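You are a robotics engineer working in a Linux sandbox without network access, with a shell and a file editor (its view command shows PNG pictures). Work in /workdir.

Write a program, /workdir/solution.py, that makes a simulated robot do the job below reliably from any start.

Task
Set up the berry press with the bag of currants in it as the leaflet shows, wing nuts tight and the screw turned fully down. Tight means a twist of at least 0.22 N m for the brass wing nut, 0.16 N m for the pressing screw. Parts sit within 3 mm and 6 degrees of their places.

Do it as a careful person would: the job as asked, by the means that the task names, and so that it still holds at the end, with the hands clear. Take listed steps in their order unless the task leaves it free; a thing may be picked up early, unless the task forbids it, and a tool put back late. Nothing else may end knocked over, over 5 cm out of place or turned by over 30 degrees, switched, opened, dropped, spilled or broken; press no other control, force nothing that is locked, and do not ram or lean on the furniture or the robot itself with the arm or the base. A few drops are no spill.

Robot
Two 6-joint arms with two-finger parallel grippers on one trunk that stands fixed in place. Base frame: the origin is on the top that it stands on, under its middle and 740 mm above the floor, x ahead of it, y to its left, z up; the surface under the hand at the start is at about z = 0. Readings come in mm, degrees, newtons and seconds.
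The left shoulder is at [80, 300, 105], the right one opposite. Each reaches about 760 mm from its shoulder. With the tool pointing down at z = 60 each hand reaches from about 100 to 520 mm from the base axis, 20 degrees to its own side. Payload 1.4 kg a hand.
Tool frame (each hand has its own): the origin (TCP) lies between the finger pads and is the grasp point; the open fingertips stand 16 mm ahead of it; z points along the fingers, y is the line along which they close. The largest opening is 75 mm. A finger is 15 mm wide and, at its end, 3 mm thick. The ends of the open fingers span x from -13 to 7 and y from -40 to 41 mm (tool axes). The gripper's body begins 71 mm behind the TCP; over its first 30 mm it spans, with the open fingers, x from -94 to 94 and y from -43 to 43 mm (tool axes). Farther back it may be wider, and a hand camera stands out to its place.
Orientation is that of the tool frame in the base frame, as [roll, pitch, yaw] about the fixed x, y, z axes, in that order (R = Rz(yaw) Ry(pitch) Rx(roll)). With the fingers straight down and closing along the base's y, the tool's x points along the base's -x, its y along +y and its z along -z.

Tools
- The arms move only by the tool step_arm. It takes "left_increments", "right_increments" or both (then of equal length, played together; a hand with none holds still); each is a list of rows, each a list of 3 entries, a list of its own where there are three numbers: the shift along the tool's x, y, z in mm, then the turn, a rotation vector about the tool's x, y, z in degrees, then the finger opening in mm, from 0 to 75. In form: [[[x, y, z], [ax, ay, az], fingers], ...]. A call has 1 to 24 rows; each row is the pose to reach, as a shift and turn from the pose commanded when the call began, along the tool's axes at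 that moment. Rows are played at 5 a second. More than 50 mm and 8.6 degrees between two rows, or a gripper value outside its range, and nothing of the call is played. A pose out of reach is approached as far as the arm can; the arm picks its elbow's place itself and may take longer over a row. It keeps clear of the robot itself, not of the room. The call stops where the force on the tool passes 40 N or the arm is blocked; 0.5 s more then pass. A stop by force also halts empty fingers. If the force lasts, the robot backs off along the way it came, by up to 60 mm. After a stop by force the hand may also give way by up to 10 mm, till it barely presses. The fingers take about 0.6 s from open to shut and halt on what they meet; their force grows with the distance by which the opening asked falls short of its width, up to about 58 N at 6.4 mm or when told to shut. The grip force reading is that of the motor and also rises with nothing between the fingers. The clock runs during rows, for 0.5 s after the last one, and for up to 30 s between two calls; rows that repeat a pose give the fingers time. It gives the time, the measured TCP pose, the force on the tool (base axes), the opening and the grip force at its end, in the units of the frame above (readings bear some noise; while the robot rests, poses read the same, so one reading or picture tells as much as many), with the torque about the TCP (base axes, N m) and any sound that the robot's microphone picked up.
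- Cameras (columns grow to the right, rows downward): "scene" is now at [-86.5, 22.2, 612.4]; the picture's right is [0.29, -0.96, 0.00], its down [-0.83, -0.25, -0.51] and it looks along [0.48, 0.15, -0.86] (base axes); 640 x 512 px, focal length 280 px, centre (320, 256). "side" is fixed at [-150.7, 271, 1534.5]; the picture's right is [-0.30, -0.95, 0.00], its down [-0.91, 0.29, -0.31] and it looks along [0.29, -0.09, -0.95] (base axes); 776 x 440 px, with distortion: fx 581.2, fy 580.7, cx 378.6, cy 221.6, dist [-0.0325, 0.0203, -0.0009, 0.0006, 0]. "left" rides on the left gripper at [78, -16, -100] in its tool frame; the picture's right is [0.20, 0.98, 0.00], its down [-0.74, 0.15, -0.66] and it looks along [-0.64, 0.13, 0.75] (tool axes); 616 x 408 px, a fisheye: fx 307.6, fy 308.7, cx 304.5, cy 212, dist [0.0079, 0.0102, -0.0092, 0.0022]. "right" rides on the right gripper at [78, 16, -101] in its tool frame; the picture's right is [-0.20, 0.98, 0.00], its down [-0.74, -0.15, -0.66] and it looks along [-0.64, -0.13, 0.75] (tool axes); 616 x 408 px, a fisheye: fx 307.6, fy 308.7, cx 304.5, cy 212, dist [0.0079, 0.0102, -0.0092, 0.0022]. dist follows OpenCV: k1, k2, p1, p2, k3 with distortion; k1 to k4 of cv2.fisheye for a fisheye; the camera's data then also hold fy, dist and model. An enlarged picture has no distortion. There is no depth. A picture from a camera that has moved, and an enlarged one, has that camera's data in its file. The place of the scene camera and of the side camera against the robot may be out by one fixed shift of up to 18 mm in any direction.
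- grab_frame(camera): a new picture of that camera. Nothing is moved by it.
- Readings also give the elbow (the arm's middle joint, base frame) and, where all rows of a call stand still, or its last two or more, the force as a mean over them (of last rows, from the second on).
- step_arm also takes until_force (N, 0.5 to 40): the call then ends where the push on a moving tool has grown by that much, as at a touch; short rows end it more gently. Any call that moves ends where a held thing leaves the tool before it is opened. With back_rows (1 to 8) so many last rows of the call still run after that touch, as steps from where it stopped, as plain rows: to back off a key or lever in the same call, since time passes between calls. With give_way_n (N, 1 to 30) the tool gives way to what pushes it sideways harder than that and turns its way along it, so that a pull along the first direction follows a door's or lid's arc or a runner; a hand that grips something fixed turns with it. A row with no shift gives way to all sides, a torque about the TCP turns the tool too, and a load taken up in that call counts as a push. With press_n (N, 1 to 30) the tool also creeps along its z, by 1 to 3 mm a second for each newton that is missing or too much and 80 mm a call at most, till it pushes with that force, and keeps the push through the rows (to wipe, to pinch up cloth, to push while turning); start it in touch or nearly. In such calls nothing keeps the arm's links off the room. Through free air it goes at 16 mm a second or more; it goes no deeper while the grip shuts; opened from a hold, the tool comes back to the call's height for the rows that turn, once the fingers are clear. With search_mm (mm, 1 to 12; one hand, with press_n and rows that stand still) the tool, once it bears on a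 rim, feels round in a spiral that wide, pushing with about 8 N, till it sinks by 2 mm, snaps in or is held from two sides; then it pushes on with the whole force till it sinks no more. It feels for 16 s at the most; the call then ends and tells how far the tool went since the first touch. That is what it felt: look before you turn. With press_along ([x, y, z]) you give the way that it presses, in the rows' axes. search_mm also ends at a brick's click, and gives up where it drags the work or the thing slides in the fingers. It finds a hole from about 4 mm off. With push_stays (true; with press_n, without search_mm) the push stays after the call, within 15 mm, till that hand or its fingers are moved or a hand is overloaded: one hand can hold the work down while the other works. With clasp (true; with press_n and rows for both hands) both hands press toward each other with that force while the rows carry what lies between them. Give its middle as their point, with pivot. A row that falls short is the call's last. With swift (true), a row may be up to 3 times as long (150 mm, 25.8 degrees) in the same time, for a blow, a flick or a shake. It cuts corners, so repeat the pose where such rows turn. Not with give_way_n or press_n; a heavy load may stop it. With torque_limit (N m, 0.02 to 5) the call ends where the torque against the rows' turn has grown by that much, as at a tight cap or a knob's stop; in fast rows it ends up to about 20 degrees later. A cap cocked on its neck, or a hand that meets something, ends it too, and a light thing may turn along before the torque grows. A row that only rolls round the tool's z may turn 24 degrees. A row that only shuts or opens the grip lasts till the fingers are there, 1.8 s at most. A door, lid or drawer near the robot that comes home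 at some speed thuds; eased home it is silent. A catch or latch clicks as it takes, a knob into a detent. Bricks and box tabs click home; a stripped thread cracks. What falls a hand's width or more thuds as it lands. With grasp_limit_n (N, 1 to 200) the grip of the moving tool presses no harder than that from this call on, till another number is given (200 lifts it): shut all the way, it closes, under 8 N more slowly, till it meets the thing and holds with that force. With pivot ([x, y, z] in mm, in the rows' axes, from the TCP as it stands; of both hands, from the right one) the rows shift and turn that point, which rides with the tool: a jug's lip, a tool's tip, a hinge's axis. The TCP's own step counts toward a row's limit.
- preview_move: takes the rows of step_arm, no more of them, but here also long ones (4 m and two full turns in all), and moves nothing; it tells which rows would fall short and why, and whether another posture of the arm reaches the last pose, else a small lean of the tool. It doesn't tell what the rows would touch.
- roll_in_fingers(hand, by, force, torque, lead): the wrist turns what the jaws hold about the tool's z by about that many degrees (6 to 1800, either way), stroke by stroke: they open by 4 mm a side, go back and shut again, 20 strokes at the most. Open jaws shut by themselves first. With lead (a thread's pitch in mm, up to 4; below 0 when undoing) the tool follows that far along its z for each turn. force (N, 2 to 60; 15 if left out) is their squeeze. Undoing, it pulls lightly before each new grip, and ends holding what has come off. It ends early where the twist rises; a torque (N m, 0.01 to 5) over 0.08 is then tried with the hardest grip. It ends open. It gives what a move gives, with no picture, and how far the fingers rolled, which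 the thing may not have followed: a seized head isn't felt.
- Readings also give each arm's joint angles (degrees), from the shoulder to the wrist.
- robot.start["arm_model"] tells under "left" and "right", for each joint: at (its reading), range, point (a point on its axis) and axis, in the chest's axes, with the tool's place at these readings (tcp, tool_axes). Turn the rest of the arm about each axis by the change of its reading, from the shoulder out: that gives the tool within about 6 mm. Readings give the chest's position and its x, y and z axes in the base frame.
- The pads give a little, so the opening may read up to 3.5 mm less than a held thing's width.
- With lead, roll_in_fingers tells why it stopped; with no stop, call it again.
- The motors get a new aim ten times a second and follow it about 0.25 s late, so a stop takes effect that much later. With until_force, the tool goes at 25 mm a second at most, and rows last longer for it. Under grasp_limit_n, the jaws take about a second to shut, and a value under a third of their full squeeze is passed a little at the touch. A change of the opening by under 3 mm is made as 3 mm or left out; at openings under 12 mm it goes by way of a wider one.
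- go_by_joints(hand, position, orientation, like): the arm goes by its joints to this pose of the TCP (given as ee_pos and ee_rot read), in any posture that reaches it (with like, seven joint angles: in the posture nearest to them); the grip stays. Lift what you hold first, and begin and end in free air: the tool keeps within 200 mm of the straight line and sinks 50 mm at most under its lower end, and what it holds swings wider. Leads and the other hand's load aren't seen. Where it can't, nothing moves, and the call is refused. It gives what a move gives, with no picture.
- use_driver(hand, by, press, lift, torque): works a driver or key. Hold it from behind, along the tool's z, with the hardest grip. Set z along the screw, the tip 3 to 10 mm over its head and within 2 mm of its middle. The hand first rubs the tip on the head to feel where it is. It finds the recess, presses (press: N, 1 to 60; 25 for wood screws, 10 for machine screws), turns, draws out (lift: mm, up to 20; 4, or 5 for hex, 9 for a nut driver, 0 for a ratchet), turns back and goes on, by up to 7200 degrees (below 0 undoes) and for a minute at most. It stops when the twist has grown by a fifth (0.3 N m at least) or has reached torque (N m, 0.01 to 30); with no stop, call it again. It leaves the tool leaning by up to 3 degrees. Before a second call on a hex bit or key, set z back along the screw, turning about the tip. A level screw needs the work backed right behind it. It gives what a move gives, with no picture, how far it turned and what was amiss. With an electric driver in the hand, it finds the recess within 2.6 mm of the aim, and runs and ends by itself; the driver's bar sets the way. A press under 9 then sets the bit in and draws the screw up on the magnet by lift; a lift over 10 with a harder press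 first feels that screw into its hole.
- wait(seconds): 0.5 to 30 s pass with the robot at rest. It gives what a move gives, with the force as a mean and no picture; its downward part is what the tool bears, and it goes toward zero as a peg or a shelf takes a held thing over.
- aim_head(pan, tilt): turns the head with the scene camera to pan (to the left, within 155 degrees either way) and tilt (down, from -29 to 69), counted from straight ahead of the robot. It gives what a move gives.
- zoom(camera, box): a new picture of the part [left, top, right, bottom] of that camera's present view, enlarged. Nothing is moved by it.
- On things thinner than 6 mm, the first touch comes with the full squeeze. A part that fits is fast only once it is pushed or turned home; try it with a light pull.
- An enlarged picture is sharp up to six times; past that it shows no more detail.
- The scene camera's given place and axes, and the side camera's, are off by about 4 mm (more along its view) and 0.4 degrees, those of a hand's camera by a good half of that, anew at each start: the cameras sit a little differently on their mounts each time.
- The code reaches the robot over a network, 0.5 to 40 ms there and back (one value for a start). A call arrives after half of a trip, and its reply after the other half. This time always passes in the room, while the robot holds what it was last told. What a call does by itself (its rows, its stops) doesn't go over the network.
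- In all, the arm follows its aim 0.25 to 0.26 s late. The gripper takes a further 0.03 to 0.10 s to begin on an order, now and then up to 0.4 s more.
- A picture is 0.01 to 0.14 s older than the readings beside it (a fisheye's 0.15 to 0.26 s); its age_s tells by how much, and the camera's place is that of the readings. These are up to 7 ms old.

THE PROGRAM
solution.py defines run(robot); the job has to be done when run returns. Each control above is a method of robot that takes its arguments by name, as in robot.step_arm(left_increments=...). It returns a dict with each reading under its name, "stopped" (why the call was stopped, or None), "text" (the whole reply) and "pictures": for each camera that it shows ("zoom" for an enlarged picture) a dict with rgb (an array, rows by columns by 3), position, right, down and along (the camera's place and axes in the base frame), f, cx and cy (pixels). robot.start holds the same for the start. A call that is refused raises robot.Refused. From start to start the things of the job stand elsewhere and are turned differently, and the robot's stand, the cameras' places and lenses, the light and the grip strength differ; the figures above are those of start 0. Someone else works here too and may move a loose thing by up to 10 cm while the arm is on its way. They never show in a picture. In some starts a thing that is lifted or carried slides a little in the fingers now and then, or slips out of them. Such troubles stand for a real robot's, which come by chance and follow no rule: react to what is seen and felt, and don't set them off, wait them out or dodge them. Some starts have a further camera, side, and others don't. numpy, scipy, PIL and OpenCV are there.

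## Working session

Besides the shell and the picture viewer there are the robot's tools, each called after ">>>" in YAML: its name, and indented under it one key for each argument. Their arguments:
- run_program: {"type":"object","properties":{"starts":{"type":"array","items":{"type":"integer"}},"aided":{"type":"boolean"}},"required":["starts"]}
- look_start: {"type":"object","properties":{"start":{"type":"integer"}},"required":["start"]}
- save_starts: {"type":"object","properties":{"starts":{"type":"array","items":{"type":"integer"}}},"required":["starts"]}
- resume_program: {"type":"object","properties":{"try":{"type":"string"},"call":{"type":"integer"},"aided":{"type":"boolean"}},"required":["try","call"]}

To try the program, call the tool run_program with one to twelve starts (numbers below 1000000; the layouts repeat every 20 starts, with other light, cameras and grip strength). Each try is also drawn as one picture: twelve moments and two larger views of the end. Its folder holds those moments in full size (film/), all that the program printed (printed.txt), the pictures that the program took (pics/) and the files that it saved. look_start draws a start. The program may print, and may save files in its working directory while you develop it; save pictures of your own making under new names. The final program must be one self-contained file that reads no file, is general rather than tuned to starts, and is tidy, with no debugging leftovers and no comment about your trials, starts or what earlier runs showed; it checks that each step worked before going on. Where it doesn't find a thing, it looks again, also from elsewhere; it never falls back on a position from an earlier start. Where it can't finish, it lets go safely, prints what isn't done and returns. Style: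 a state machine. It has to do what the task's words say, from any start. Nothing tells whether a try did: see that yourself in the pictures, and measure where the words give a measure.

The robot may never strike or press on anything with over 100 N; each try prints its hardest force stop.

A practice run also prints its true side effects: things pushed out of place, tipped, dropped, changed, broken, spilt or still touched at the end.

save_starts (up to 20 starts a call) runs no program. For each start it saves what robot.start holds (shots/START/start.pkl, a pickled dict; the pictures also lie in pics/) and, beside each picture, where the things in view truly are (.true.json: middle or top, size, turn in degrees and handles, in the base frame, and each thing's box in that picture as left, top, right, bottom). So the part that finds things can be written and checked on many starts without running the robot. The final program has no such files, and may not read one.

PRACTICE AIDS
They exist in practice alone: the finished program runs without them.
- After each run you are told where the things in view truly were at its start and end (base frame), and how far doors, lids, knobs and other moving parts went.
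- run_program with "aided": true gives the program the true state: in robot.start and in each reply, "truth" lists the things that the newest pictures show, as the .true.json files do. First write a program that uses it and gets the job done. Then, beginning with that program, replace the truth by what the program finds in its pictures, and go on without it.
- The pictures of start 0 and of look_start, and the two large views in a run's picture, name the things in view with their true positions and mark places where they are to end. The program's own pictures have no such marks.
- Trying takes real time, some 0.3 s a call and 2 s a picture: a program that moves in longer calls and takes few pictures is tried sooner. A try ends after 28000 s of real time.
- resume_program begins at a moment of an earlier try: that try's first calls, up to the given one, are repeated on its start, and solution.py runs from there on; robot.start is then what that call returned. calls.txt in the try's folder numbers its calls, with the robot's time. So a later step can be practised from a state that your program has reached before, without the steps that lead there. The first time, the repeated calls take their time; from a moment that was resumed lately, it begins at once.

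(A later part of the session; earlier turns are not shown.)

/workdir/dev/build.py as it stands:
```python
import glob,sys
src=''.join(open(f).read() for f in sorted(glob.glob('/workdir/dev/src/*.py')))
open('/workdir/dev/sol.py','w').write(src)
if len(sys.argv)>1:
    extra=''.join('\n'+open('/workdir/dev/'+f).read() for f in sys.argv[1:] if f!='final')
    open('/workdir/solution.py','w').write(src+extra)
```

```bash
cd /workdir/dev; ls; cat cfg.json; wc -l src/*; cat cf; cat x_dev.py
```

```text
build.py
c1.py
c10.py
c11.py
c2.py
c3.py
c4.py
c5.py
c6.py
c7.py
c8.py
c9.py
calcore.py
calposes.pkl
calshapes.py
cf
cfg.json
col.pkl
cr.py
crop.py
e1.py
ed.py
ed1.py
ed2.py
ed3.py
ed4.py
ed5.py
f1.py
f2.py
f3.py
fstat.py
k0.py
k1.py
kin.py
lg
o1.txt
o2.txt
offl.py
offl2.py
old_helpers.py
ov.py
p_bag.json
p_base.json
p_disc.json
p_grid.json
p_half.json
p_holder.json
p_nut.json
p_pin.json
p_screw.json
p_yoke.json
qstat.py
sheet.py
sol.py
sol_old.py
src
src_bak1
src_bak2
src_bak3
src_bak4
src_bak5
src_bak6
sstat.py
sub.py
t1.py
t10.py
t11.py
t12.py
t13.py
t14.py
t15.py
t16.py
t17.py
t18.py
t2.py
t20.py
t21.py
t22.py
t3.py
t30.py
t31.py
t32.py
t33.py
t34.py
t35.py
t4.py
t40.py
t41.py
t42.py
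t43.py
t44.py
t45.py
t46.py
t47.py
t48.py
t49.py
t5.py
t50.py
t51.py
t52.py
t53.py
t54.py
t5a.txt
t5a0.txt
t5b.txt
t5b0.txt
t6.py
t7.py
t8.py
t9.py
topv.py
tr
x_body.py
x_collect.py
x_dev.py
x_exp.py
x_fric.py
{"draw": 1, "stop": 99, "states": ["survey", "calibrate", "sweep", "plan", "approach", "grasp", "carry", "fit", "release", "hunt", "search", "check", "prepare_nut", "wind", "tighten_nut", "prepare_screw", "stir", "tighten_screw", "leave", "recover", "set_aside", "give_up", "finish", "audit", "shove", "set_down"], "keep": 0, "noturn": 1, "drops": {"grid": 0.5, "half": 0.7, "pin": 0.6, "bag": 0.6, "disc": 0.6, "yoke": 0.6, "nut": 0.6, "screw": 0.6}, "droprows": [2, 22]}   185 src/a_geometry.py
   231 src/b_shapes.py
   329 src/c_vision.py
   172 src/d_belief.py
   493 src/e_planner.py
   156 src/f_rig.py
   276 src/g_eyes.py
    77 src/h_places.py
   695 src/i_job.py
  2614 total
#!/usr/bin/env python3
import json,sys
c=json.load(open('/workdir/dev/cfg.json'))
for k in ('call','state','set','drops','noturn','seed','droprows'): c.pop(k,None)
c['stop']=99
for a in sys.argv[1:]:
    k,v=a.split('=',1)
    try: c[k]=json.loads(v)
    except ValueError: c[k]=v
json.dump(c,open('/workdir/dev/cfg.json','w'))
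# ======================= development hooks
import pickle as _pk, time as _tm, glob as _gl, os as _os, sys as _sys, types as _ty, traceback as _tb, json as _js
np.set_printoptions(precision=1,suppress=True,linewidth=200)
_CFG=_js.load(open('/workdir/dev/cfg.json'))
_LOG=open('log.txt','w',buffering=1); _S={'n':0,'t':0.,'pic':0}
def log(*a): print(f"[{_S['n']} {_S['t']:.0f}]",*a,file=_LOG)
def _f(v): return ' '.join(f'{x:.1f}' for x in v)
class _Proxy:
    def __init__(s,r): s._r=r; s.start=r.start; s.Refused=r.Refused
    def __getattr__(s,k):
        def call(**a):
            if k=='step_arm' and _S.get('drop') is not None:
                key=[x for x in a if x.endswith('increments')][0]; rows=a[key]
                if _S['drop']>=len(rows): _S['drop']-=len(rows)
                else:
                    n=_S.pop('drop'); rows=(rows+[rows[-1]]*3)[:n+3]; rows=[[r[0],r[1],(_S['open'] if i>=n else 0.)] for i,r in enumerate(rows)][:24]
                    s._r.step_arm(**{key:rows}); r=s._r.step_arm(**{key:[[[0,0,0],[0,0,0],_S['open']]]*2+[[[0,0,0],[0,0,0],0.]]*4}); _S['n']+=2; _S['t']=r['time']
                    r['stopped']='forced: held thing left'; log('  > FORCED DROP @',_f(r[key.split('_')[0]+'_ee_pos']),'gap',r[key.split('_')[0]+'_finger_gap']); return r
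            r=getattr(s._r,k)(**a); _S['n']+=1
            _S['t']=r.get('time',_S['t'])
            if r.get('truth'): _S['truth']=r['truth']
            if k not in('grab_frame','zoom','aim_head'):
                h=a.get('hand') or ('left' if 'left_increments' in a else 'right'); rows=a.get(h+'_increments')
                opt=' '.join(f'{x}={np.round(y,2) if not isinstance(y,str) else y}' for x,y in a.items() if not x.endswith('increments'))
                extra=[l for l in r['text'].split('\n') if l and not l.startswith(('left_','right_','time','chest','head','left joints allow','right joints allow'))]
                log('  >',k,h[0],(f'{len(rows)}r {_f(rows[-1][0])} | {_f(rows[-1][1])} g{rows[-1][2]:.0f}' if rows else ''),opt or '','@',_f(r[h+'_ee_pos']),'F',_f(r[h+'_ft_force']),'M',' '.join(f'{x:.2f}' for x in r[h+'_moment']),'gap',r[h+'_finger_gap'],r[h+'_grasp_force'],(r['stopped'] or '')[:130],' / '.join(l for l in extra if not l.startswith(('stopped in','stops so far')))[:300])
            return r
        return call
def _draw(eyes,pic,name,tag):
    b=eyes.belief; im=pic.rgb.copy()
    if name in b.places:
        T=inv(b.eye(pic))@b.pose(name); f=Fit(pic,kind_of(name).shape,T,np.zeros((6,6)),eyes.cover(pic,[name]))
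        for u,v in f.trace(T)[1].round().astype(int): im[v,u]=(0,255,255)
    _os.makedirs('ov',exist_ok=True); cv2.imwrite(f"ov/{_S['n']:04d}_{name.replace(' ','')}_{tag}.jpg",im[:,:,::-1],[1,92])
_m0,_ab0,_id0=Eyes.match,Eyes.absorb,Eyes.identify
def _match(s,p,n):
    r=_m0(s,p,n); _S['m']=r; return r
def _absorb(s,*m): _S['m']=m; return _ab0(s,*m)
def _seer(f0):
    def _measure(s,p,n,*a,**k):
        ok=f0(s,p,n,*a,**k); f,pose=_S['m'][:2]; b=s.belief; par=b.places[n].parent
        c=shift(*kind_of(n).shape.centre)
        log('    see',p.camera[0],n,'OK' if ok else 'NO',f'q{f.quality:.2f} v{f.in_view:.2f} inn {_f(untwist(inv(pose@c)@f.pose@c))}' if f else '',f'| on {par} {_f(b.value(n))}',f"| press {_f(untwist(b.relative(n,'press')))}" if 'press' in b.places and n!='press' and norm(b.relative(n,'press')[:2,3])<125 else f'| at {_f(b.pose(n)[:3,3])}')
        if _CFG.get('draw') and (n not in('press',) or not ok or _CFG['draw']>1): _draw(s,p,n,'ok' if ok else 'no')
        return ok
    return _measure
def _identify(s,n,v):
    _id0(s,n,v); log('    identify',n,(f"q{_S['m'][0].quality:.2f} " if _S['m'][0] else '')+_f(s.belief.middle(n)) if n in s.belief.places else 'NO')
_sift0,_disc0,_tint0=Eyes.sift,Eyes.discover,Eyes.tint
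def _sift(s,n,g):
    r=_sift0(s,n,g)
    if _S.get('disc') and g: log('      sift',' | '.join(f"{x.score:.2f}{'L' if x.leaning else ''} q{x.quality:.2f} t{tilt_of(x.pose):.0f} {' '.join(f'{v:.0f}' for v in apply(x.pose,[kind_of(n).shape.centre])[0])}" for x in sorted(g,key=lambda x:-x.score-x.quality)[:4]))
    return r
def _discover(s,n,p,pt):
    _S['disc']=1; t=_tm.time()
    if _CFG.get('keepd',1):
        _os.makedirs('kp',exist_ok=True)
        q=Picture.__new__(Picture); q.__dict__.update({k:x for k,x in p.__dict__.items() if k not in('image','edges','light','colours')})
        with open(f"kp/d{_S['n']:04d}.pkl",'wb') as f: _P(f).dump((s.belief,dict(s.rig.gap),q,n,pt))
    ok=_disc0(s,n,p,pt); _S['disc']=0; log('    discover',p.camera[0],n,_f(pt),f"FOUND {_f(s.belief.middle(n))} tilt {tilt_of(s.belief.pose(n)):.0f}" if ok else 'NO',f'{_tm.time()-t:.0f}s'); _draw(s,p,n,'disc'); return ok
def _tint(s,p,n,pose=None):
    t=_tint0(s,p,n,pose)
    if pose is None or not _sys._getframe(2).f_code.co_name=='sift': log('      tint',n,f'{t:.2f}')
    return t
Eyes.sift,Eyes.discover,Eyes.tint=_sift,_discover,_tint
_ho0=Belief.hand_on
def _hand_on(s,name,parent,*a):
    _ho0(s,name,parent,*a); _S.pop('drop',None); j=_S['job']; dropped=j.__dict__.setdefault('dropped',set())
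    if parent in SIDE and j.way is not CORRECTION and j.title not in dropped and _CFG.get('drops'):
        rg=np.random.default_rng([_S['start'],len(j.done),_CFG.get('seed',0)]); dropped.add(j.title)
        if rg.random()<_CFG['drops'].get(j.kind,0): _S['drop']=int(rg.integers(*_CFG.get('droprows',(3,30)))); _S['open']=float(min(j.move.grasp.width+22,75))
Belief.hand_on=_hand_on
if _CFG.get('noturn'):
    def _skip(s): s.done[s.title]=s.name; return s.plan
    Job.prepare_nut=Job.prepare_screw=_skip
Eyes.match,Eyes.absorb,Eyes.identify,Eyes.measure,Eyes.follow=_match,_absorb,_identify,_seer(Eyes.measure),_seer(Eyes.follow)
class _P(_pk.Pickler):
    def persistent_id(s,o):
        if isinstance(o,_Proxy): return 'robot'
        if isinstance(o,type) and globals().get(o.__name__) is o and o.__module__==__name__: return 'c:'+o.__name__
class _U(_pk.Unpickler):
    def persistent_load(s,i): return s.robot if i=='robot' else globals()[i[2:]]
def _save(job,state):
    _os.makedirs('st',exist_ok=True); rig=job.rig; reply=rig.reply; rig.reply={k:v for k,v in reply.items() if k!='pictures'}
    view=rig.view; v=Picture.__new__(Picture); v.__dict__.update({k:x for k,x in view.__dict__.items() if k not in('image','edges','light','colours')}); v.rgb=None; rig.view=v
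    with open(f"st/{_S['n']:04d}_{_S['t']:.2f}_{state}.pkl",'wb') as f: _P(f).dump(job)
    rig.reply,rig.view=reply,view
def _wrap_state(name):
    f0=getattr(Job,name)
    def f(s,*a):
        if not a:
            _S['job']=s
            if name=='release': _S.pop('drop',None)
            if _S.get('saved')!=_S['n'] and _sys._getframe(1).f_code.co_name=='run': _save(s,name); _S['saved']=_S['n']
            m=s.move
            log('==',name,'|',s.step.title if s.step else 'END',s.name,(f'{m.hand} lean {m.grasp.lean} w{m.grasp.width} cost {m.cost:.1f} final {m.final}' if m and name=='approach' else ''),f'wall {_tm.time()-_S["w"]:.0f}')
            if name=='plan' and len(s.done)>=_CFG.get('stop',99): return None
        try: return f0(s,*a)
        except Trouble as e: log('!! Trouble',e); raise
    f.__name__=name; setattr(Job,name,f)
for _n in _CFG['states']:
    if hasattr(Job,_n): _wrap_state(_n)
_p0=Rig.picture
def _picture(s,c):
    p=_p0(s,c)
    if _CFG.get('keep') and c!='scene':
        _os.makedirs('kp',exist_ok=True)
        with open(f"kp/{_S['n']:04d}.pkl",'wb') as f: _P(f).dump((s.belief,dict(s.gap),p))
    return p
Rig.picture=_picture
def run(robot):
    _S['start']=int(_os.getcwd().split('_start')[-1].split('_')[0]); _S['w']=_tm.time(); r=_Proxy(robot); t=robot.start['time']; _S['t']=t
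    try:
        if t<0.5: job=Job(r); job.run()
        else:
            start=_os.getcwd().split('_start')[-1].split('_')[0]; best=None
            for f in sorted(_gl.glob(f'/workdir/runs/*_start{start}/st/*.pkl')+_gl.glob(f'/workdir/runs/*_start{start}_*/st/*.pkl')):
                n,tt,state=_os.path.basename(f)[:-4].split('_',2)
                if abs(float(tt)-t)<0.9 and int(n)==_CFG.get('call',int(n)):
                    u=_U(open(f,'rb')); u.robot=r; j=u.load()
                    d=sum(norm(j.rig.read[h][:3,3]-robot.start[h+'_ee_pos']) for h in SIDE if h+'_ee_pos' in robot.start)+abs(float(tt)-t)
                    if best is None or d<=best[0]: best=(d,f,j,int(n),state)
            d,f,job,_S['n'],state=best; log('resumed',f,d); state=_CFG.get('state') or state
            job.__dict__.setdefault('attempts',Counter()); job.belief.__dict__.setdefault('last_seen',{}); job.eyes.__dict__.setdefault('doubtful',set())
            for k,v in _CFG.get('set',{}).items(): job.__dict__.setdefault(k,eval(v))
            job.begin=getattr(job,state) if hasattr(job,state) else _ty.MethodType(globals()[state],job); b=job.begin; del job.begin
            Job.begin=lambda s:b(); job.run()
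    except Exception as e: log(_tb.format_exc()); print(repr(e)[:200])
    log('FINAL',{k:_f(untwist(job.belief.relative(v,'press'))) for k,v in job.done.items()})
    print('done',len(job.done),dict(job.troubles),dict(job.corrections),f"sim {_S['t']:.0f} wall {_tm.time()-_S['w']:.0f} calls {_S['n']} rss {__import__('resource').getrusage(0).ru_maxrss>>10}")
```

```bash
cd /workdir/dev; cat src/i_job.py
```

```text
# ---------------------------------------------------------------------------------- the job

SLIP = np.array([1.5, 0.2, 1.5, 0.5, 3, 0.5])
SETTLING = np.array([1.5, 1.5, 2, 1, 1, 1])
PLACE_SHIFT, PLACE_TURN, LUG_MISS = 2.4, 4.5, 1.7
STRAY, HINDRANCE = 6, 16
NUT_TWIST, SCREW_TWIST = 0.36, 0.3
MOST_ATTEMPTS, MOST_TROUBLES, MOST_CORRECTIONS = 30, 9, 2
WRISTS = ((0, 0), (40, 70), (-40, 70), (-40, -70), (40, -70))
SET_DOWN = (Stop(25),)
CORRECTION = (Stop(1), Stop(0.8, 0.9, guided=False))


class Job:
    """The state machine. Each state is a method that returns the next one."""

    def __init__(self, robot):
        self.belief = Belief()
        self.rig = Rig(robot, self.belief)
        self.eyes = Eyes(self.rig)
        self.done = {}
        self.attempts, self.troubles, self.corrections = Counter(), Counter(), Counter()
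        self.name = self.move = self.way = self.hand = self.turning = self.held_gap = None
        self.banned = []

    @property
    def step(self):
        return next((step for step in STEPS if step.title not in self.done), None)

    @property
    def kind(self):
        return self.name.split()[0]

    @property
    def title(self):
        return self.step.title if self.step else "end"

    def run(self):
        state = self.begin
        while state:
            if state in (self.plan, self.hunt):
                self.attempts[self.title] += 1
                if self.attempts[self.title] > MOST_ATTEMPTS:
                    state = self.give_up
            try:
                state = state()
            except Trouble as trouble:
                state = self.react(state, trouble)

    def react(self, state, trouble):
        print(f"{self.title}: {trouble}")
        self.troubles[self.title] += 1
        if state == self.finish:
            return self.report
        if state == self.give_up or self.step is None:
            return self.finish
        if self.troubles[self.title] > MOST_TROUBLES:
            return self.give_up
        return self.recover if "press" in self.belief.places else self.survey

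    # ---- finding things

    def begin(self):
        for hand in SIDE:
            self.rig.travel(hand, [self.belief.joints[hand] - (0, 30, 0, 0, 0, 0), park_joints(hand)], [ROW_SHIFT] * 2)
        return self.survey

    def survey(self):
        self.eyes.survey()
        if "press" not in self.belief.places or not self.eyes.glance("press"):
            raise Trouble("the press is not to be seen")
        return self.calibrate

    def calibrate(self):
        """Learn each arm's errors by looking at the press in different postures."""
        for hand, wrist in itertools.product(SIDE, WRISTS):
            if picture := self.look_from(hand, self.belief.middle("press"), 270, wrist):
                self.eyes.measure(picture, "press")
        return self.sweep

    def sweep(self):
        """Make sure with the hands' cameras of what the head has seen poorly, and look for what it has not found."""
        for name in sorted(self.eyes.doubtful & self.belief.places.keys()):
            self.confirm(name, False)
        for hand, (x, y) in itertools.product(reversed(SIDE), SWEEP):
            point = np.array([x, y * SIDE[hand], 0])
            if self.belief.missing and (picture := self.look_from(hand, point, 330)):
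                self.eyes.take_stock(picture, point)
                self.eyes.identify_missing([self.eyes.top_view(picture, point, 170)])
        return self.plan

    def hunt(self):
        """The part is not where it was thought to be. It may have fallen into its place, or gone with the holder."""
        if self.belief.places[self.name].parent == "holder":
            self.name = "holder"
        over_seat = norm((inv(self.step.seat) @ self.belief.relative(self.name, "press"))[:2, 3]) < 40
        self.belief.forget(self.name)
        return self.audit if over_seat and self.seek_seated() else self.search

    def search(self):
        """Look for the missing part: from several sides where it was last seen, then farther and farther off."""
        centre = self.belief.last_seen.get(self.name, self.belief.middle("press")) * (1, 1, 0)
        near, far = hands_near(centre)
        lookouts = [(near, centre, WRISTS[0]), ("scene", centre, None), (near, centre, WRISTS[1]),
                    (near, centre, WRISTS[3]), (far, centre, WRISTS[0])]
        lookouts += sorted([("scene", np.array([x, y, 0]), None) for x, y in TILES]
                           + [(hand, np.array([x, y * SIDE[hand], 0]), WRISTS[0]) for hand in SIDE for x, y in SWEEP],
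                           key=lambda lookout: norm(lookout[1] - centre))
        for camera, point, wrist in lookouts:
            if camera == "scene":
                self.park()
            picture = self.look_from(camera, point, 330, wrist) if wrist else self.rig.close_up(point + (0, 0, 20), 250)
            if picture:
                self.eyes.take_stock(picture, point)
                if self.name in self.belief.places or self.eyes.discover(self.name, picture, point):
                    self.eyes.identify_missing([self.eyes.top_view(picture, point, 180)])
                    if self.confirm(self.name, self.belief.places[self.name].parent == "table" and self.name in PARTS):
                        return self.audit
        self.belief.last_seen[self.name] = centre
        raise Trouble(f"the {self.kind} is not to be seen")

    def confirm(self, name, fallen):
        """Look closely, from two sides, at a thing that seems to be found. Says if it is there; else it is forgotten."""
        doubt, seen = LEANING if fallen else on_top(2, 3) * (self.belief.places[name].parent == "table"), []
        for hand, wrist in itertools.product(hands_near(self.belief.middle(name)), (WRISTS[2], WRISTS[4], WRISTS[0])):
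            if sum(seen) < 2 and len(seen) < 3 and (picture := self.look_from(hand, self.belief.middle(name), 250, wrist)):
                self.eyes.follow(picture, name, None, doubt / 3 if any(seen) else doubt)
                self.eyes.mistaken(picture, name, fallen)
                seen.append(self.eyes.credit(picture, name, self.eyes.match(picture, name)[0]) > GOOD_MATCH)
        if sum(seen) < np.clip(len(seen), 1, 2) or not Surroundings(self.belief, name).support(self.belief.pose(name), 8):
            self.belief.forget(name)
        return name in self.belief.places

    def audit(self):
        """The part is found. See if it is in its place, and if the halves that no pin holds yet have kept theirs."""
        if self.nearly_seated(self.name) and not self.step.travel:
            self.done[self.title] = self.name
        titles = [title for title in BASKET if title in self.done and "front pin" not in self.done]
        picture = titles and self.overlook(self.belief.middle("press"))
        for title in titles:
            if not self.watch(picture, self.done[title]):
                self.name = self.done.pop(title)
                return self.hunt
        return self.plan

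    def look_from(self, hand, point, distance, wrist=WRISTS[0]):
        """A picture of a point from above, between a hand's open fingers. None if the hand can't get there."""
        joints = viewpoint(self.belief, hand, point, distance, wrist)
        if joints is None:
            return None
        self.take_hand(hand)
        self.rig.go(hand, joints, above_all=True)
        if self.rig.asked_gap[hand] < WIDE_OPEN:
            self.rig.grip(hand, WIDE_OPEN)
        return self.rig.picture(hand)

    def overlook(self, point):
        """A picture from above of a point of the press."""
        point = (*point[:2], max(point[2] + 20, 120))
        picture = self.look_from(self.hand, point, 230) or self.look_from(other_hand(self.hand), point, 230)
        return picture or self.rig.picture(self.hand)

    def seek_seated(self):
        """Look from above for the part in its place. Says if it is there."""
        picture = self.overlook((self.anchor() @ self.step.seat)[:3, 3])
        self.eyes.measure(picture, "press")
        yaws = np.arange(0, 180, 30) if kind_of(self.name).period == 180 else [0]
        heights = np.arange(PIN_SHAFT // 4 * 4 * (self.kind == "pin"), -self.step.travel - 2, -4)
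        offsets = list((shift(z=heights)[:, None] @ turn(Z, yaws)).reshape(-1, 4, 4))
        if self.kind in ("bag", "disc"):
            offsets += [kind_of(self.name).lying(turn(Z, way) @ turn(X, tilt) @ turn(Z, -way))
                        for way in range(0, 360, 45) for tilt in (9, 18, 27)]
        return self.find_seated(picture, np.array(offsets), FAIR_MATCH)

    def take_hand(self, hand):
        """Work with this hand from now on, the other being out of the way."""
        self.rig.park(other_hand(hand))
        self.hand = hand

    def park(self):
        for hand in SIDE:
            self.rig.park(hand)

    # ---- choosing a move

    def misfit(self, title):
        """The motion, in the press's axes, from a step's nearest seat to where its part is."""
        seats, pose = next(step.seats for step in STEPS if step.title == title), self.belief.relative(self.done[title], "press")
        return pose @ inv(seats[abs(wrap(yaw_of(seats) - yaw_of(pose))).argmin()])

    def anchor(self, guided=True):
        """The axes in which the present step's seat is given: the press's, moved along with the guides."""
        pivot = shift(*self.step.seat[:3, 3])
        errors = [untwist(inv(pivot) @ self.misfit(guide) @ pivot) for guide in self.step.guides if guided]
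        error = twist(np.mean(errors or [np.zeros(6)], 0) * self.step.shares)
        return self.belief.pose("press") @ pivot @ error @ inv(pivot)

    def target(self, stop):
        """The pose of the part at a stop of its way."""
        base = self.anchor(stop.guided or self.step.title == "right half") if self.move.final else HERE
        return base @ stop.offset @ self.move.seat

    def nearly_seated(self, name):
        """Whether a part is so near the present step's seat that it only has to be set right."""
        step, pose = self.step, inv(self.step.seat) @ self.belief.relative(name, "press")
        return (name.startswith(step.kind) and -step.travel - 6 < pose[2, 3] < step.way[1].up
                and norm(pose[:2, 3]) < (30 if step.kind == "half" else 9)
                and tilt_of(pose) < (2.5 if step.kind in ("grid", "half") else 15)
                and (step.kind != "half" or abs(yaw_of(pose)) < 45))

    def plan(self):
        self.review()
        step = self.step
        if step is None:
            return self.finish
        names = [name for name in PARTS if name.startswith(step.kind) and name not in self.done.values()]
        known = [name for name in names if name in self.belief.places]
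        if not known:
            self.name = "holder" if "holder" in self.belief.missing else names[0]
            return self.search
        seated = [name for name in known if self.nearly_seated(name)]
        if seated and step.travel:
            self.name = seated[0]
            return self.prepare_nut if step.kind == "nut" else self.prepare_screw
        self.way = CORRECTION if seated else step.way
        seats = self.anchor() @ step.seats
        if seated:
            turned = abs(wrap(yaw_of(seats) - yaw_of(self.belief.pose(seated[0]))))
            seats = seats[turned <= max(turned.min(), 20)]
        offsets = self.anchor() @ np.array([stop.offset for stop in self.way]) @ inv(self.anchor())
        for slack in (0,) if seated else (0, 4, 8)[:3 - self.troubles[step.title] % 3]:
            moves = {name: plan_move(self.belief, name, offsets @ seats[:, None], bool(seated), self.banned, slack)
                     for name in seated or known}
            if any(moves.values()):
                break
        else:
            if seated and self.corrections[step.title]:
                self.done[step.title] = seated[0]
                return self.plan
            self.name = known[self.attempts[step.title] % len(known)]
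            return self.shove
        self.name, self.move = min(((name, move) for name, move in moves.items() if move), key=lambda pair: pair[1].cost)
        if self.move.final:
            self.move.seat = inv(self.way[-1].offset) @ inv(self.anchor()) @ self.move.seat
        else:
            self.way = SET_DOWN
        place = self.belief.places[self.name]
        place.remainder = place.remainder @ self.move.symmetry
        self.take_hand(self.move.hand)
        return self.approach

    def shove(self):
        """No hand can take the part as it lies. Push it to where there is more room."""
        found = self.belief.places[self.name].parent == "table" and plan_shove(self.belief, self.name, self.attempts[self.title])
        if not found:
            raise Trouble(f"no hand can take the {self.kind} to its place")
        hand, tools = found
        self.take_hand(hand)
        self.rig.asked_gap[hand] = 0
        self.rig.go(hand, self.belief.joints_for(hand, tools[0]))
        if self.look_at_pick(1):
            self.rig.glide(hand, tools[2], 40)
            self.rig.line(hand, self.rig.readings_for(hand, tools[3:]), 25, until_force=HINDRANCE)
            pushed = (self.belief.pose(hand) - tools[2])[:3, 3] * (1, 1, 0)
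            self.rig.line(hand, shift(*-12 * pushed / (norm(pushed) + 1)) @ shift(z=[0, 45]) @ self.rig.read[hand], 40)
            self.belief.put(self.name, "table", shift(*pushed) @ self.belief.pose(self.name), LEANING)
        return self.hunt

    # ---- picking up

    def grasping(self, distance=0):
        return back_off(self.belief.pose(self.name) @ self.move.grasp.tool, distance, self.move.grasp.rise)

    def look_at_pick(self, doubt=0, picture=None):
        """Measure the part that is about to be taken, and what it stands in. Says if it was seen."""
        picture = picture or self.rig.picture(self.hand)
        parent = self.belief.places[self.name].parent
        if parent != "table":
            seen = self.eyes.measure(picture, parent, on_top(doubt, doubt) * (parent == "holder"))
            return self.eyes.measure(picture, self.name) or (seen and parent == "press")
        return self.eyes.follow(picture, self.name, on_top(doubt, doubt), LEANING)

    def approach(self):
        self.rig.asked_gap[self.hand] = self.move.grasp.opening
        self.rig.go(self.hand, self.belief.joints_for(self.hand, self.grasping(HOVER)))
        picture = self.rig.picture(self.hand)
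        if not self.look_at_pick(3, picture):
            return self.hunt
        if self.belief.places[self.name].parent == "table" and self.eyes.mistaken(picture, self.name):
            raise Trouble(f"the {self.kind} is turned otherwise than it seemed")
        return self.grasp

    def grasp(self):
        hand, grasp = self.hand, self.move.grasp
        self.rig.glide(hand, self.grasping(18), 40)
        if not self.look_at_pick(0.5):
            return self.hunt
        for _ in range(4):
            self.rig.glide(hand, self.grasping(), 30)
< truncated lines 302-385 >
...not seen:
            raise Trouble(f"the {self.kind} is not to be seen in the fingers")
        return self.fit

    def set_down(self):
        """Lower the held part on to the table, or as near to it as the hand gets."""
        height = apply(self.belief.pose(self.name), kind_of(self.name).shape.corners)[:, 2].min()
        self.rig.nudge(self.hand, (0, 0, -height), 25, until_force=HINDRANCE)
        self.look(SLIP / 3)
        return self.release

    def fit(self):
        if self.way is not CORRECTION and self.lug_gap() > 2 * LUG_MISS:
            return self.set_aside
        self.held_gap, trail = self.rig.gap[self.hand], []
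        for stop in self.way[1:]:
            trail.append(self.rig.read[self.hand])
            if not (self.steer(stop) if stop.tolerance else self.push(stop)):
                self.rig.line(self.hand, [self.rig.read[self.hand], *trail[::-1]], 40)
                raise Trouble(f"the {self.kind} does not go into its place")
        return self.release

    def release(self):
        hand, grasp = self.hand, self.move.grasp
        self.rig.relax(hand)
        self.rig.grip(hand, grasp.opening)
        self.belief.hand_on(self.name, "press" if self.move.final else "table", self.move.seat, ON_TOP, SETTLING)
        self.rig.glide(hand, back_off(self.belief.pose(hand), HOVER, grasp.rise))
        if self.move.final:
            return self.check
        usual = abs(tilt_of(self.move.seat) - tilt_of(kind_of(self.name).rests[0])) < 5
        return self.plan if usual and self.look_at_pick() else self.hunt

    # ---- checking

    def astray(self, step, name):
        """How far a part is from its place, as a share of what is put up with."""
        kind = kind_of(name)
        pose = inv(shift(z=-step.travel) @ step.seat) @ self.belief.relative(name, "press")
        turned = wrap(yaw_of(pose), kind.period) if kind.period and not step.travel else 0
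        middle = kind.shape.centre * (1 if step.kind == "half" else (0, 0, 1))
        shifted = (apply(pose, [middle])[0] - middle) * (1, 1, 0.7)
        return max(norm(shifted) / PLACE_SHIFT, np.hypot(turned, tilt_of(pose)) / PLACE_TURN)

    def lugs(self):
        """For both halves, how far the lugs that still have to be pinned are from their places."""
        lugs = np.outer((1,) if "front pin" in self.done else (1, -1), (LUG_SPACING, 0, 0)) + (0, 0, HALF_SEAT + TOP_LUG)
        return np.array([apply(self.misfit(title), lugs) - lugs for title in BASKET])[..., :2]

    def lug_gap(self):
        return norm(np.subtract(*self.lugs())).max() if self.step and self.step.kind == "pin" else 0

    def review(self):
        """Take up again a step whose part is not quite in its place, while it can still be got at."""
        count = len(self.done)
        if any(step.title not in self.done for step in STEPS[:count]):
            return
        steps = [step for k, step in enumerate(STEPS[:count])
                 if k == count - 1 or step.kind == "pin" or step.kind == "half" and STEPS[count - 1].title == "back pin"]
        faults = [step.title for step in steps if not step.travel and self.astray(step, self.done[step.title]) > 1]
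        if self.lug_gap() > LUG_MISS:
            faults = [BASKET[k] for k in np.argsort(-norm(self.lugs()).max(1))] + faults
        for title in faults:
            if self.corrections[title] < MOST_CORRECTIONS:
                self.corrections[title] += 1
                del self.done[title]
                return

    def inspect(self, picture):
        """Measure the press, the basket and the present part. Says if that was seen."""
        self.eyes.measure(picture, "press")
        for name in self.done.values():
            if name.startswith(("half", "pin")):
                self.watch(picture, name)
        return self.eyes.follow(picture, self.name, None, (2, 2, 8, 3, 3, 3))

    def check(self):
        """See that the part has come to rest in its place, and that those before it have kept theirs."""
        seen = self.inspect(self.rig.picture(self.hand))
        if self.kind == "pin":
            seen = self.inspect(self.overlook(self.belief.middle("press"))) or seen
        if not seen:
            return self.hunt
        if not self.step.travel:
            self.done[self.title] = self.name
        return self.plan

    # ---- turning the nuts

    def height_left(self):
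        return self.belief.relative(self.name, "press")[2, 3] - self.step.seat[2, 3] + self.step.travel

    def turned(self, degrees, pitch, doubt):
        """Note that the threaded part has been turned clockwise."""
        place = self.belief.places[self.name]
        place.remainder = place.remainder @ shift(z=-pitch * degrees / 360) @ turn(Z, -degrees)
        self.belief.loosen(self.name, (0.03, 0.03, 0.05 + pitch / 20, 0.05, 0.05, doubt))

    def find_seated(self, picture, offsets, least=GOOD_MATCH):
        """Look for the part in its place, at these offsets from its seat. Says if it is there."""
        poses = inv(self.belief.pose("press")) @ self.anchor() @ self.step.seat @ offsets
        sigmas = (0.5, 0.5, 1.5, 0.8, 0.8) if self.step.travel else (2.5, 2.5, 2, 3, 3)
        return self.eyes.choose(picture, self.name, "press", poses, (*sigmas, 12 * bool(kind_of(self.name).period)), least)

    def look_at_thread(self, afresh=False):
        picture = self.rig.picture(self.hand)
        self.eyes.measure(picture, "press")
        if afresh or not self.eyes.follow(picture, self.name, None, (0.5, 0.5, 2, 0.5, 0.5, 25)):
            yaws = yaw_of(self.belief.relative(self.name, "press")) + np.arange(0, 180, 30)
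            if not self.find_seated(picture, shift(z=self.height_left() - self.step.travel) @ turn(Z, yaws)):
                raise Trouble(f"the {self.kind} is not to be seen on its thread")

    def around(self, bearings, up=0):
        """The readings for the turning tool at bearings about the threaded part."""
        centre = shift(*self.belief.pose(self.name)[:3, 3])
        return self.rig.readings_for(self.hand, self.turning.tools(centre @ shift(z=up), bearings))

    def bearing(self):
        return self.turning.bearing(self.belief.pose(self.name), self.belief.pose(self.hand))

    def resistance(self):
        """The torque about the threaded part's axis that the tool meets in turning clockwise."""
        lever = (self.belief.pose(self.hand)[:3, 3] - self.belief.pose(self.name)[:3, 3]) / 1000
        return self.rig.reply[self.hand + "_moment"][2] + np.cross(lever, self.rig.force(self.hand))[2]

    def enter(self, bearing, gap):
        """Bring the turning tool down beside the threaded part."""
        self.take_hand(self.turning.hand)
        self.rig.grip(self.hand, gap, grasp_limit_n=10)
        self.rig.go(self.hand, solve(shoulder(self.hand), self.around(bearing, ENTRY_HEIGHT)))
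        self.look_at_thread(afresh=True)
        self.rig.line(self.hand, self.around(bearing), 40)
        self.rig.settle(self.hand)
        self.look_at_thread()

    def leave(self):
        """Let go of the threaded part, and count it as done if it is down."""
        self.rig.nudge(self.hand, (0, 0, ENTRY_HEIGHT), 40)
        self.look_at_thread()
        if self.height_left() > 2.5:
            raise Trouble(f"the {self.kind} is stuck {self.height_left():.0f} mm above its seat")
        if self.kind == "screw":
            self.inspect(self.overlook(self.belief.middle("press")))
        self.done[self.title] = self.name
        return self.plan

    def prepare_nut(self):
        self.turning = plan_strokes(self.belief, self.name, self.height_left())
        self.enter(self.turning.entry, NUT_OPENING)
        return self.wind

    def swing(self, end, stride, sink=0, **options):
        start = self.bearing()
        shares = np.r_[np.linspace(0, 1, int(abs(end - start) / stride) + 2)[1:], 1]
        return self.rig.play(self.hand, self.around(start + shares * (end - start), -sink * shares), **options)

    def wind(self):
        """One stroke: take the nut by its hub or across its wings, and swing round it."""
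        hand, turning = self.hand, self.turning
        if len(turning.drags) > MOST_STROKES:
            raise Trouble("the nut turns without getting tight")
        bearings = np.arange(turning.first, turning.last, -2)
        skews = abs(wrap(bearings - yaw_of(self.belief.pose(self.name)), 180))
        start = bearings[np.argmax((skews < 18) | (skews > 82))]
        self.swing(start, 7.5)
        self.rig.settle(hand)
        self.rig.grip(hand, 0, grasp_limit_n=60)
        start, slow = self.bearing(), self.height_left() < 1.3
        stopped = self.swing(turning.last, 2.5 if slow else 7.5, NUT_PITCH * (start - turning.last) / 360, torque_limit=0.2)
        tight = stopped and self.height_left() < 3 and self.tighten_nut()
        if not stopped:
            turning.drags.append(self.resistance())
        self.turned(start - self.bearing(), NUT_PITCH, 5)
        self.rig.grip(hand, NUT_OPENING)
        if tight:
            self.swing(turning.entry, 7.5)
            return self.leave
        turning.drags += [0.1] * bool(stopped)
        self.look_at_thread()
        return self.wind

    def tighten_nut(self):
        """Twist on in small steps till the nut is tight. Says if it is."""
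        needed, pivot = NUT_TWIST + self.turning.drag, shift(*self.belief.pose(self.name)[:3, 3] - self.rig.offset(self.hand))
        for _ in range(14):
            if self.resistance() > needed or self.bearing() < self.turning.last - 3:
                break
            if self.rig.line(self.hand, pivot @ turn(Z, -1.5) @ inv(pivot) @ self.rig.aim[self.hand], 20):
                break
        tight = self.resistance() > needed
        self.rig.line(self.hand, self.rig.read[self.hand], 20)
        return tight

    # ---- turning the screw

    def bar(self):
        """The bearing of that end of the screw's bar which is pushed away from the robot."""
        return self.turning.entry + wrap(yaw_of(self.belief.pose(self.name)) - self.turning.entry, 180)

    def prepare_screw(self):
        self.turning = plan_stirring(self.belief, self.name, self.height_left())
        self.enter(self.bar() + 55, 0)
        return self.stir

    def follow_bar(self):
        """Note how far the fingers have pushed the bar on."""
        ahead = wrap(yaw_of(self.belief.pose(self.name)) - self.bearing() + BAR_LEAD - 30, 180) + 30
        self.turned(max(ahead, 0), SCREW_PITCH, 4)

    def stir(self):
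        """Push the screw's bar round with the shut fingers, till it holds them back."""
        turning, bearing = self.turning, self.bearing()
        for _ in range(3):
            if len(turning.drags) > MOST_STIRS:
                raise Trouble("the screw turns without getting tight")
            angles = np.linspace(0, 40 if self.height_left() < 2.5 else 60, 4)[1:]
            stopped = self.rig.play(self.hand, self.around(bearing - angles, -SCREW_PITCH * angles / 360))
            bearing -= angles[-1]
            self.follow_bar()
            if stopped or wrap(self.bearing() - bearing) > 28:
                return self.tighten_screw
            turning.drags.append(self.resistance())
        self.look_at_thread()
        return self.stir

    def tighten_screw(self):
        """Push the bar on, away from the robot, where the fingers can't ride up on it, till the screw is tight."""
        hand = self.hand
        self.rig.line(hand, self.around(self.bearing() + 25), 40)
        self.look_at_thread()
        if abs(wrap(self.bar() + 45 - self.bearing())) > 90:
            self.rig.nudge(hand, (0, 0, ENTRY_HEIGHT), 40)
            self.enter(self.bar() + 45, 0)
        start, needed = self.bar(), SCREW_TWIST + self.turning.drag
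        self.rig.line(hand, self.around(start + np.array([BAR_LEAD, 5])), 30)
        for _ in range(14):
            tangent = -turn(Z, self.bearing() - BAR_LEAD)[:3, 1]
            if self.resistance() > needed or wrap(start - self.bearing()) > 15 or self.rig.nudge(hand, 3.5 * tangent):
                break
        tight = self.resistance() > needed
        self.follow_bar()
        self.rig.line(hand, self.around(self.bearing() + 25), 40)
        if tight:
            return self.leave
        self.turning.drags += [self.turning.drag] * 5
        self.look_at_thread()
        return self.stir

    # ---- when something has gone wrong, and at the end

    def recover(self):
        hand = self.hand
        if hand and self.belief.held_by(hand):
            if not self.gripping():
                self.rig.pause(1)
                return self.hunt
            if not self.look(SLIP):
                grasp = self.move.grasp
                self.belief.put(self.name, hand, inv(grasp.tool), 2 * SLIP, inv(grasp.tool) @ grasp.frame)
                self.look(SLIP)
            if self.way is CORRECTION:
                return self.release
            self.rig.nudge(hand, (0, 0, 15))
            firm = self.move.final and self.move.grasp.rise and abs(self.rig.gap[hand] - self.move.grasp.width) < 5
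            return self.carry if firm and self.troubles[self.title] % 3 else self.set_aside
        if hand and not self.rig.parked(hand):
            self.rig.relax(hand)
            self.rig.grip(hand, min(self.rig.gap[hand] + 20, WIDE_OPEN))
            self.rig.nudge(hand, (0, 0, 15))
        if self.name in self.belief.places and self.name not in self.done.values():
            if self.move:
                self.banned.append((self.move.hand, self.move.grasp))
            self.park()
            if self.troubles[self.title] % 2 == 0 or not self.eyes.glance(self.name, on_top(3, 10)):
                return self.hunt
        return self.plan

    def set_aside(self):
        """Put the held part down on the table, to take it afresh."""
        grasp = self.move.grasp
        self.banned.append((self.hand, grasp))
        frame = self.belief.relative(self.hand, self.name) @ inv(grasp.tool) @ grasp.frame
        move = plan_rest(self.belief, self.name, self.hand, replace(grasp, frame=frame))
        if move:
            self.move, self.way = replace(move, grasp=grasp), SET_DOWN
        return self.carry

    def give_up(self):
        if self.hand and self.belief.held_by(self.hand) and self.gripping():
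            self.set_aside()
            if self.carry() == self.set_down:
                self.set_down()
                self.release()
        return self.finish

    def finish(self):
        for hand in SIDE:
            if self.belief.held_by(hand):
                self.rig.grip(hand, WIDE_OPEN)
                del self.belief.places[self.belief.held_by(hand)]
        self.park()
        return self.report

    def report(self):
        undone = [step.title for step in STEPS
                  if step.title not in self.done or self.astray(step, self.done[step.title]) > 3 / PLACE_SHIFT]
        print("Not done: " + ", ".join(undone) if undone else "The press is set up.")


def run(robot):
    Job(robot).run()
```

```bash
cd /workdir/dev; sed -n 298,390p src/i_job.py
```

```text
        if not self.look_at_pick(0.5):
            return self.hunt
        for _ in range(4):
            self.rig.glide(hand, self.grasping(), 30)
            self.look_at_pick()
            miss = norm(self.grasping()[:3, 3] - self.belief.pose(hand)[:3, 3])
            if miss < 1.5:
                break
        if miss > STRAY:
            raise Trouble(f"the {hand} hand does not get to the {self.kind}")
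        gap = self.rig.grip(hand, 0, 3, grasp_limit_n=kind_of(self.name).squeeze)
        if not (self.gripping() if grasp.rough else grasp.width - 4.5 < gap < grasp.width + 3.5):
            raise Trouble(f"the fingers shut to {gap:.0f} mm, not on the {self.kind}")
        self.belief.hand_on(self.name, hand, inv(grasp.tool), (1, 0, 1, 0, 1, grasp.round), (0.5, 0.3, 0.5, 1, 1, 1),
                            inv(grasp.tool) @ grasp.frame)
        if self.way is CORRECTION:
            self.look(SLIP)
            return self.fit
        self.rig.nudge(hand, (0, 0, self.move.lift), 50)
        self.look(SLIP)
        return self.carry

    # ---- putting down

    def gripping(self):
        return self.rig.gap[self.hand] > min(self.move.grasp.width - 4, 5)

    def watch(self, picture, name):
        """Measure a part that has been put in its place. A half is light, and a touch may swing it."""
        return self.eyes.follow(picture, name, on_top(0.3, 0.2), on_top(1, 1) * (4 if "half" in name else 1))

    def look(self, doubt):
        """Measure the held part in the fingers, and what it goes to."""
        if not self.gripping():
            raise Trouble(f"the {self.kind} has slipped out of the fingers")
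        picture = self.rig.picture(self.hand)
        if self.move.final and norm(self.belief.relative(self.name, "press")[:2, 3]) < 130:
            self.eyes.measure(picture, "press")
            for guide in self.step.guides:
                self.watch(picture, self.done[guide])
        return self.eyes.follow(picture, self.name, doubt, 4 * SLIP)

    def placing(self, stop, deeper=0):
        return shift(z=-deeper) @ self.target(stop) @ self.belief.relative(self.hand, self.name)

    def miss(self, stop):
        """How far the foot of the part is from a stop: sideways, and its highest point upward."""
        kind = kind_of(self.name)
        foot = kind.shape.corners[kind.shape.corners[:, 2] < 1]
        misses = apply(self.belief.pose(self.name), foot) - apply(self.target(stop), foot)
        return norm(misses[:, :2]).max() if kind.period else norm(misses[:, :2].mean(0)), misses[:, 2].mean()

    def hindered(self):
        """Whether the held part has run into something, which pushes on the tool or prises the fingers apart."""
        return norm(self.rig.force(self.hand)) > HINDRANCE or self.rig.gap[self.hand] > self.held_gap + 1.5

    def steer(self, stop):
        """Bring the held part to a stop, looking and correcting. Says if it got there."""
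        for attempt in range(10):
            self.rig.glide(self.hand, self.placing(stop), 30, stop.hop)
            if not self.look(SLIP / 4):
                return False
            sideways, upward = self.miss(stop)
            if max(sideways, abs(upward) / 2) < stop.tolerance * (1 + 0.08 * attempt):
                return True
            if self.hindered() or attempt and sideways > 1.5 * STRAY:
                break
        return stop is self.way[-1] and sideways < STRAY and upward < 2.5

    def push(self, stop):
        """Lower the held part to a stop, along whatever guides it. Says if it got there."""
        for deeper in (0, 2.5, 5):
            if self.miss(stop)[1] > min(deeper, 2.5):
                aim = self.rig.readings_for(self.hand, self.placing(stop, stop.beyond + deeper))
                self.rig.line(self.hand, aim, stop.speed, until_force=stop.force)
                self.look(SLIP / 3)
        if self.miss(stop)[1] > 2.5 and self.troubles[self.title] % 2:
            self.rig.feel(self.hand)
            self.look(SLIP)
        sideways, upward = self.miss(stop)
        return sideways < STRAY and upward <= 2.5

    def carry(self):
        self.rig.go(self.hand, self.belief.joints_for(self.hand, self.placing(self.way[0])))
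        seen = self.look(SLIP)
        if not self.move.final:
            return self.set_down
        if not seen:
            raise Trouble(f"the {self.kind} is not to be seen in the fingers")
        return self.fit

    def set_down(self):
        """Lower the held part on to the table, or as near to it as the hand gets."""
```

```bash
cd /workdir/dev; ./cf noturn=1 'drops={"grid":0.3,"half":0.4,"pin":0.5,"bag":0.4,"disc":0.4,"yoke":0.4,"nut":0.9,"screw":0.6}' 'droprows=[2,22]'; python3 build.py x_dev.py; cat cfg.json; ls ../runs | tail -8; df -h /workdir | tail -1
```

```text
{"draw": 1, "stop": 99, "states": ["survey", "calibrate", "sweep", "plan", "approach", "grasp", "carry", "fit", "release", "hunt", "search", "check", "prepare_nut", "wind", "tighten_nut", "prepare_screw", "stir", "tighten_screw", "leave", "recover", "set_aside", "give_up", "finish", "audit", "shove", "set_down"], "keep": 0, "noturn": 1, "drops": {"grid": 0.3, "half": 0.4, "pin": 0.5, "bag": 0.4, "disc": 0.4, "yoke": 0.4, "nut": 0.9, "screw": 0.6}, "droprows": [2, 22]}036_start69
037_start0
038_start50
038_start51
038_start52
038_start53
038_start54
038_start55
/dev/vda        252G  8.1G   74G  10% /
```

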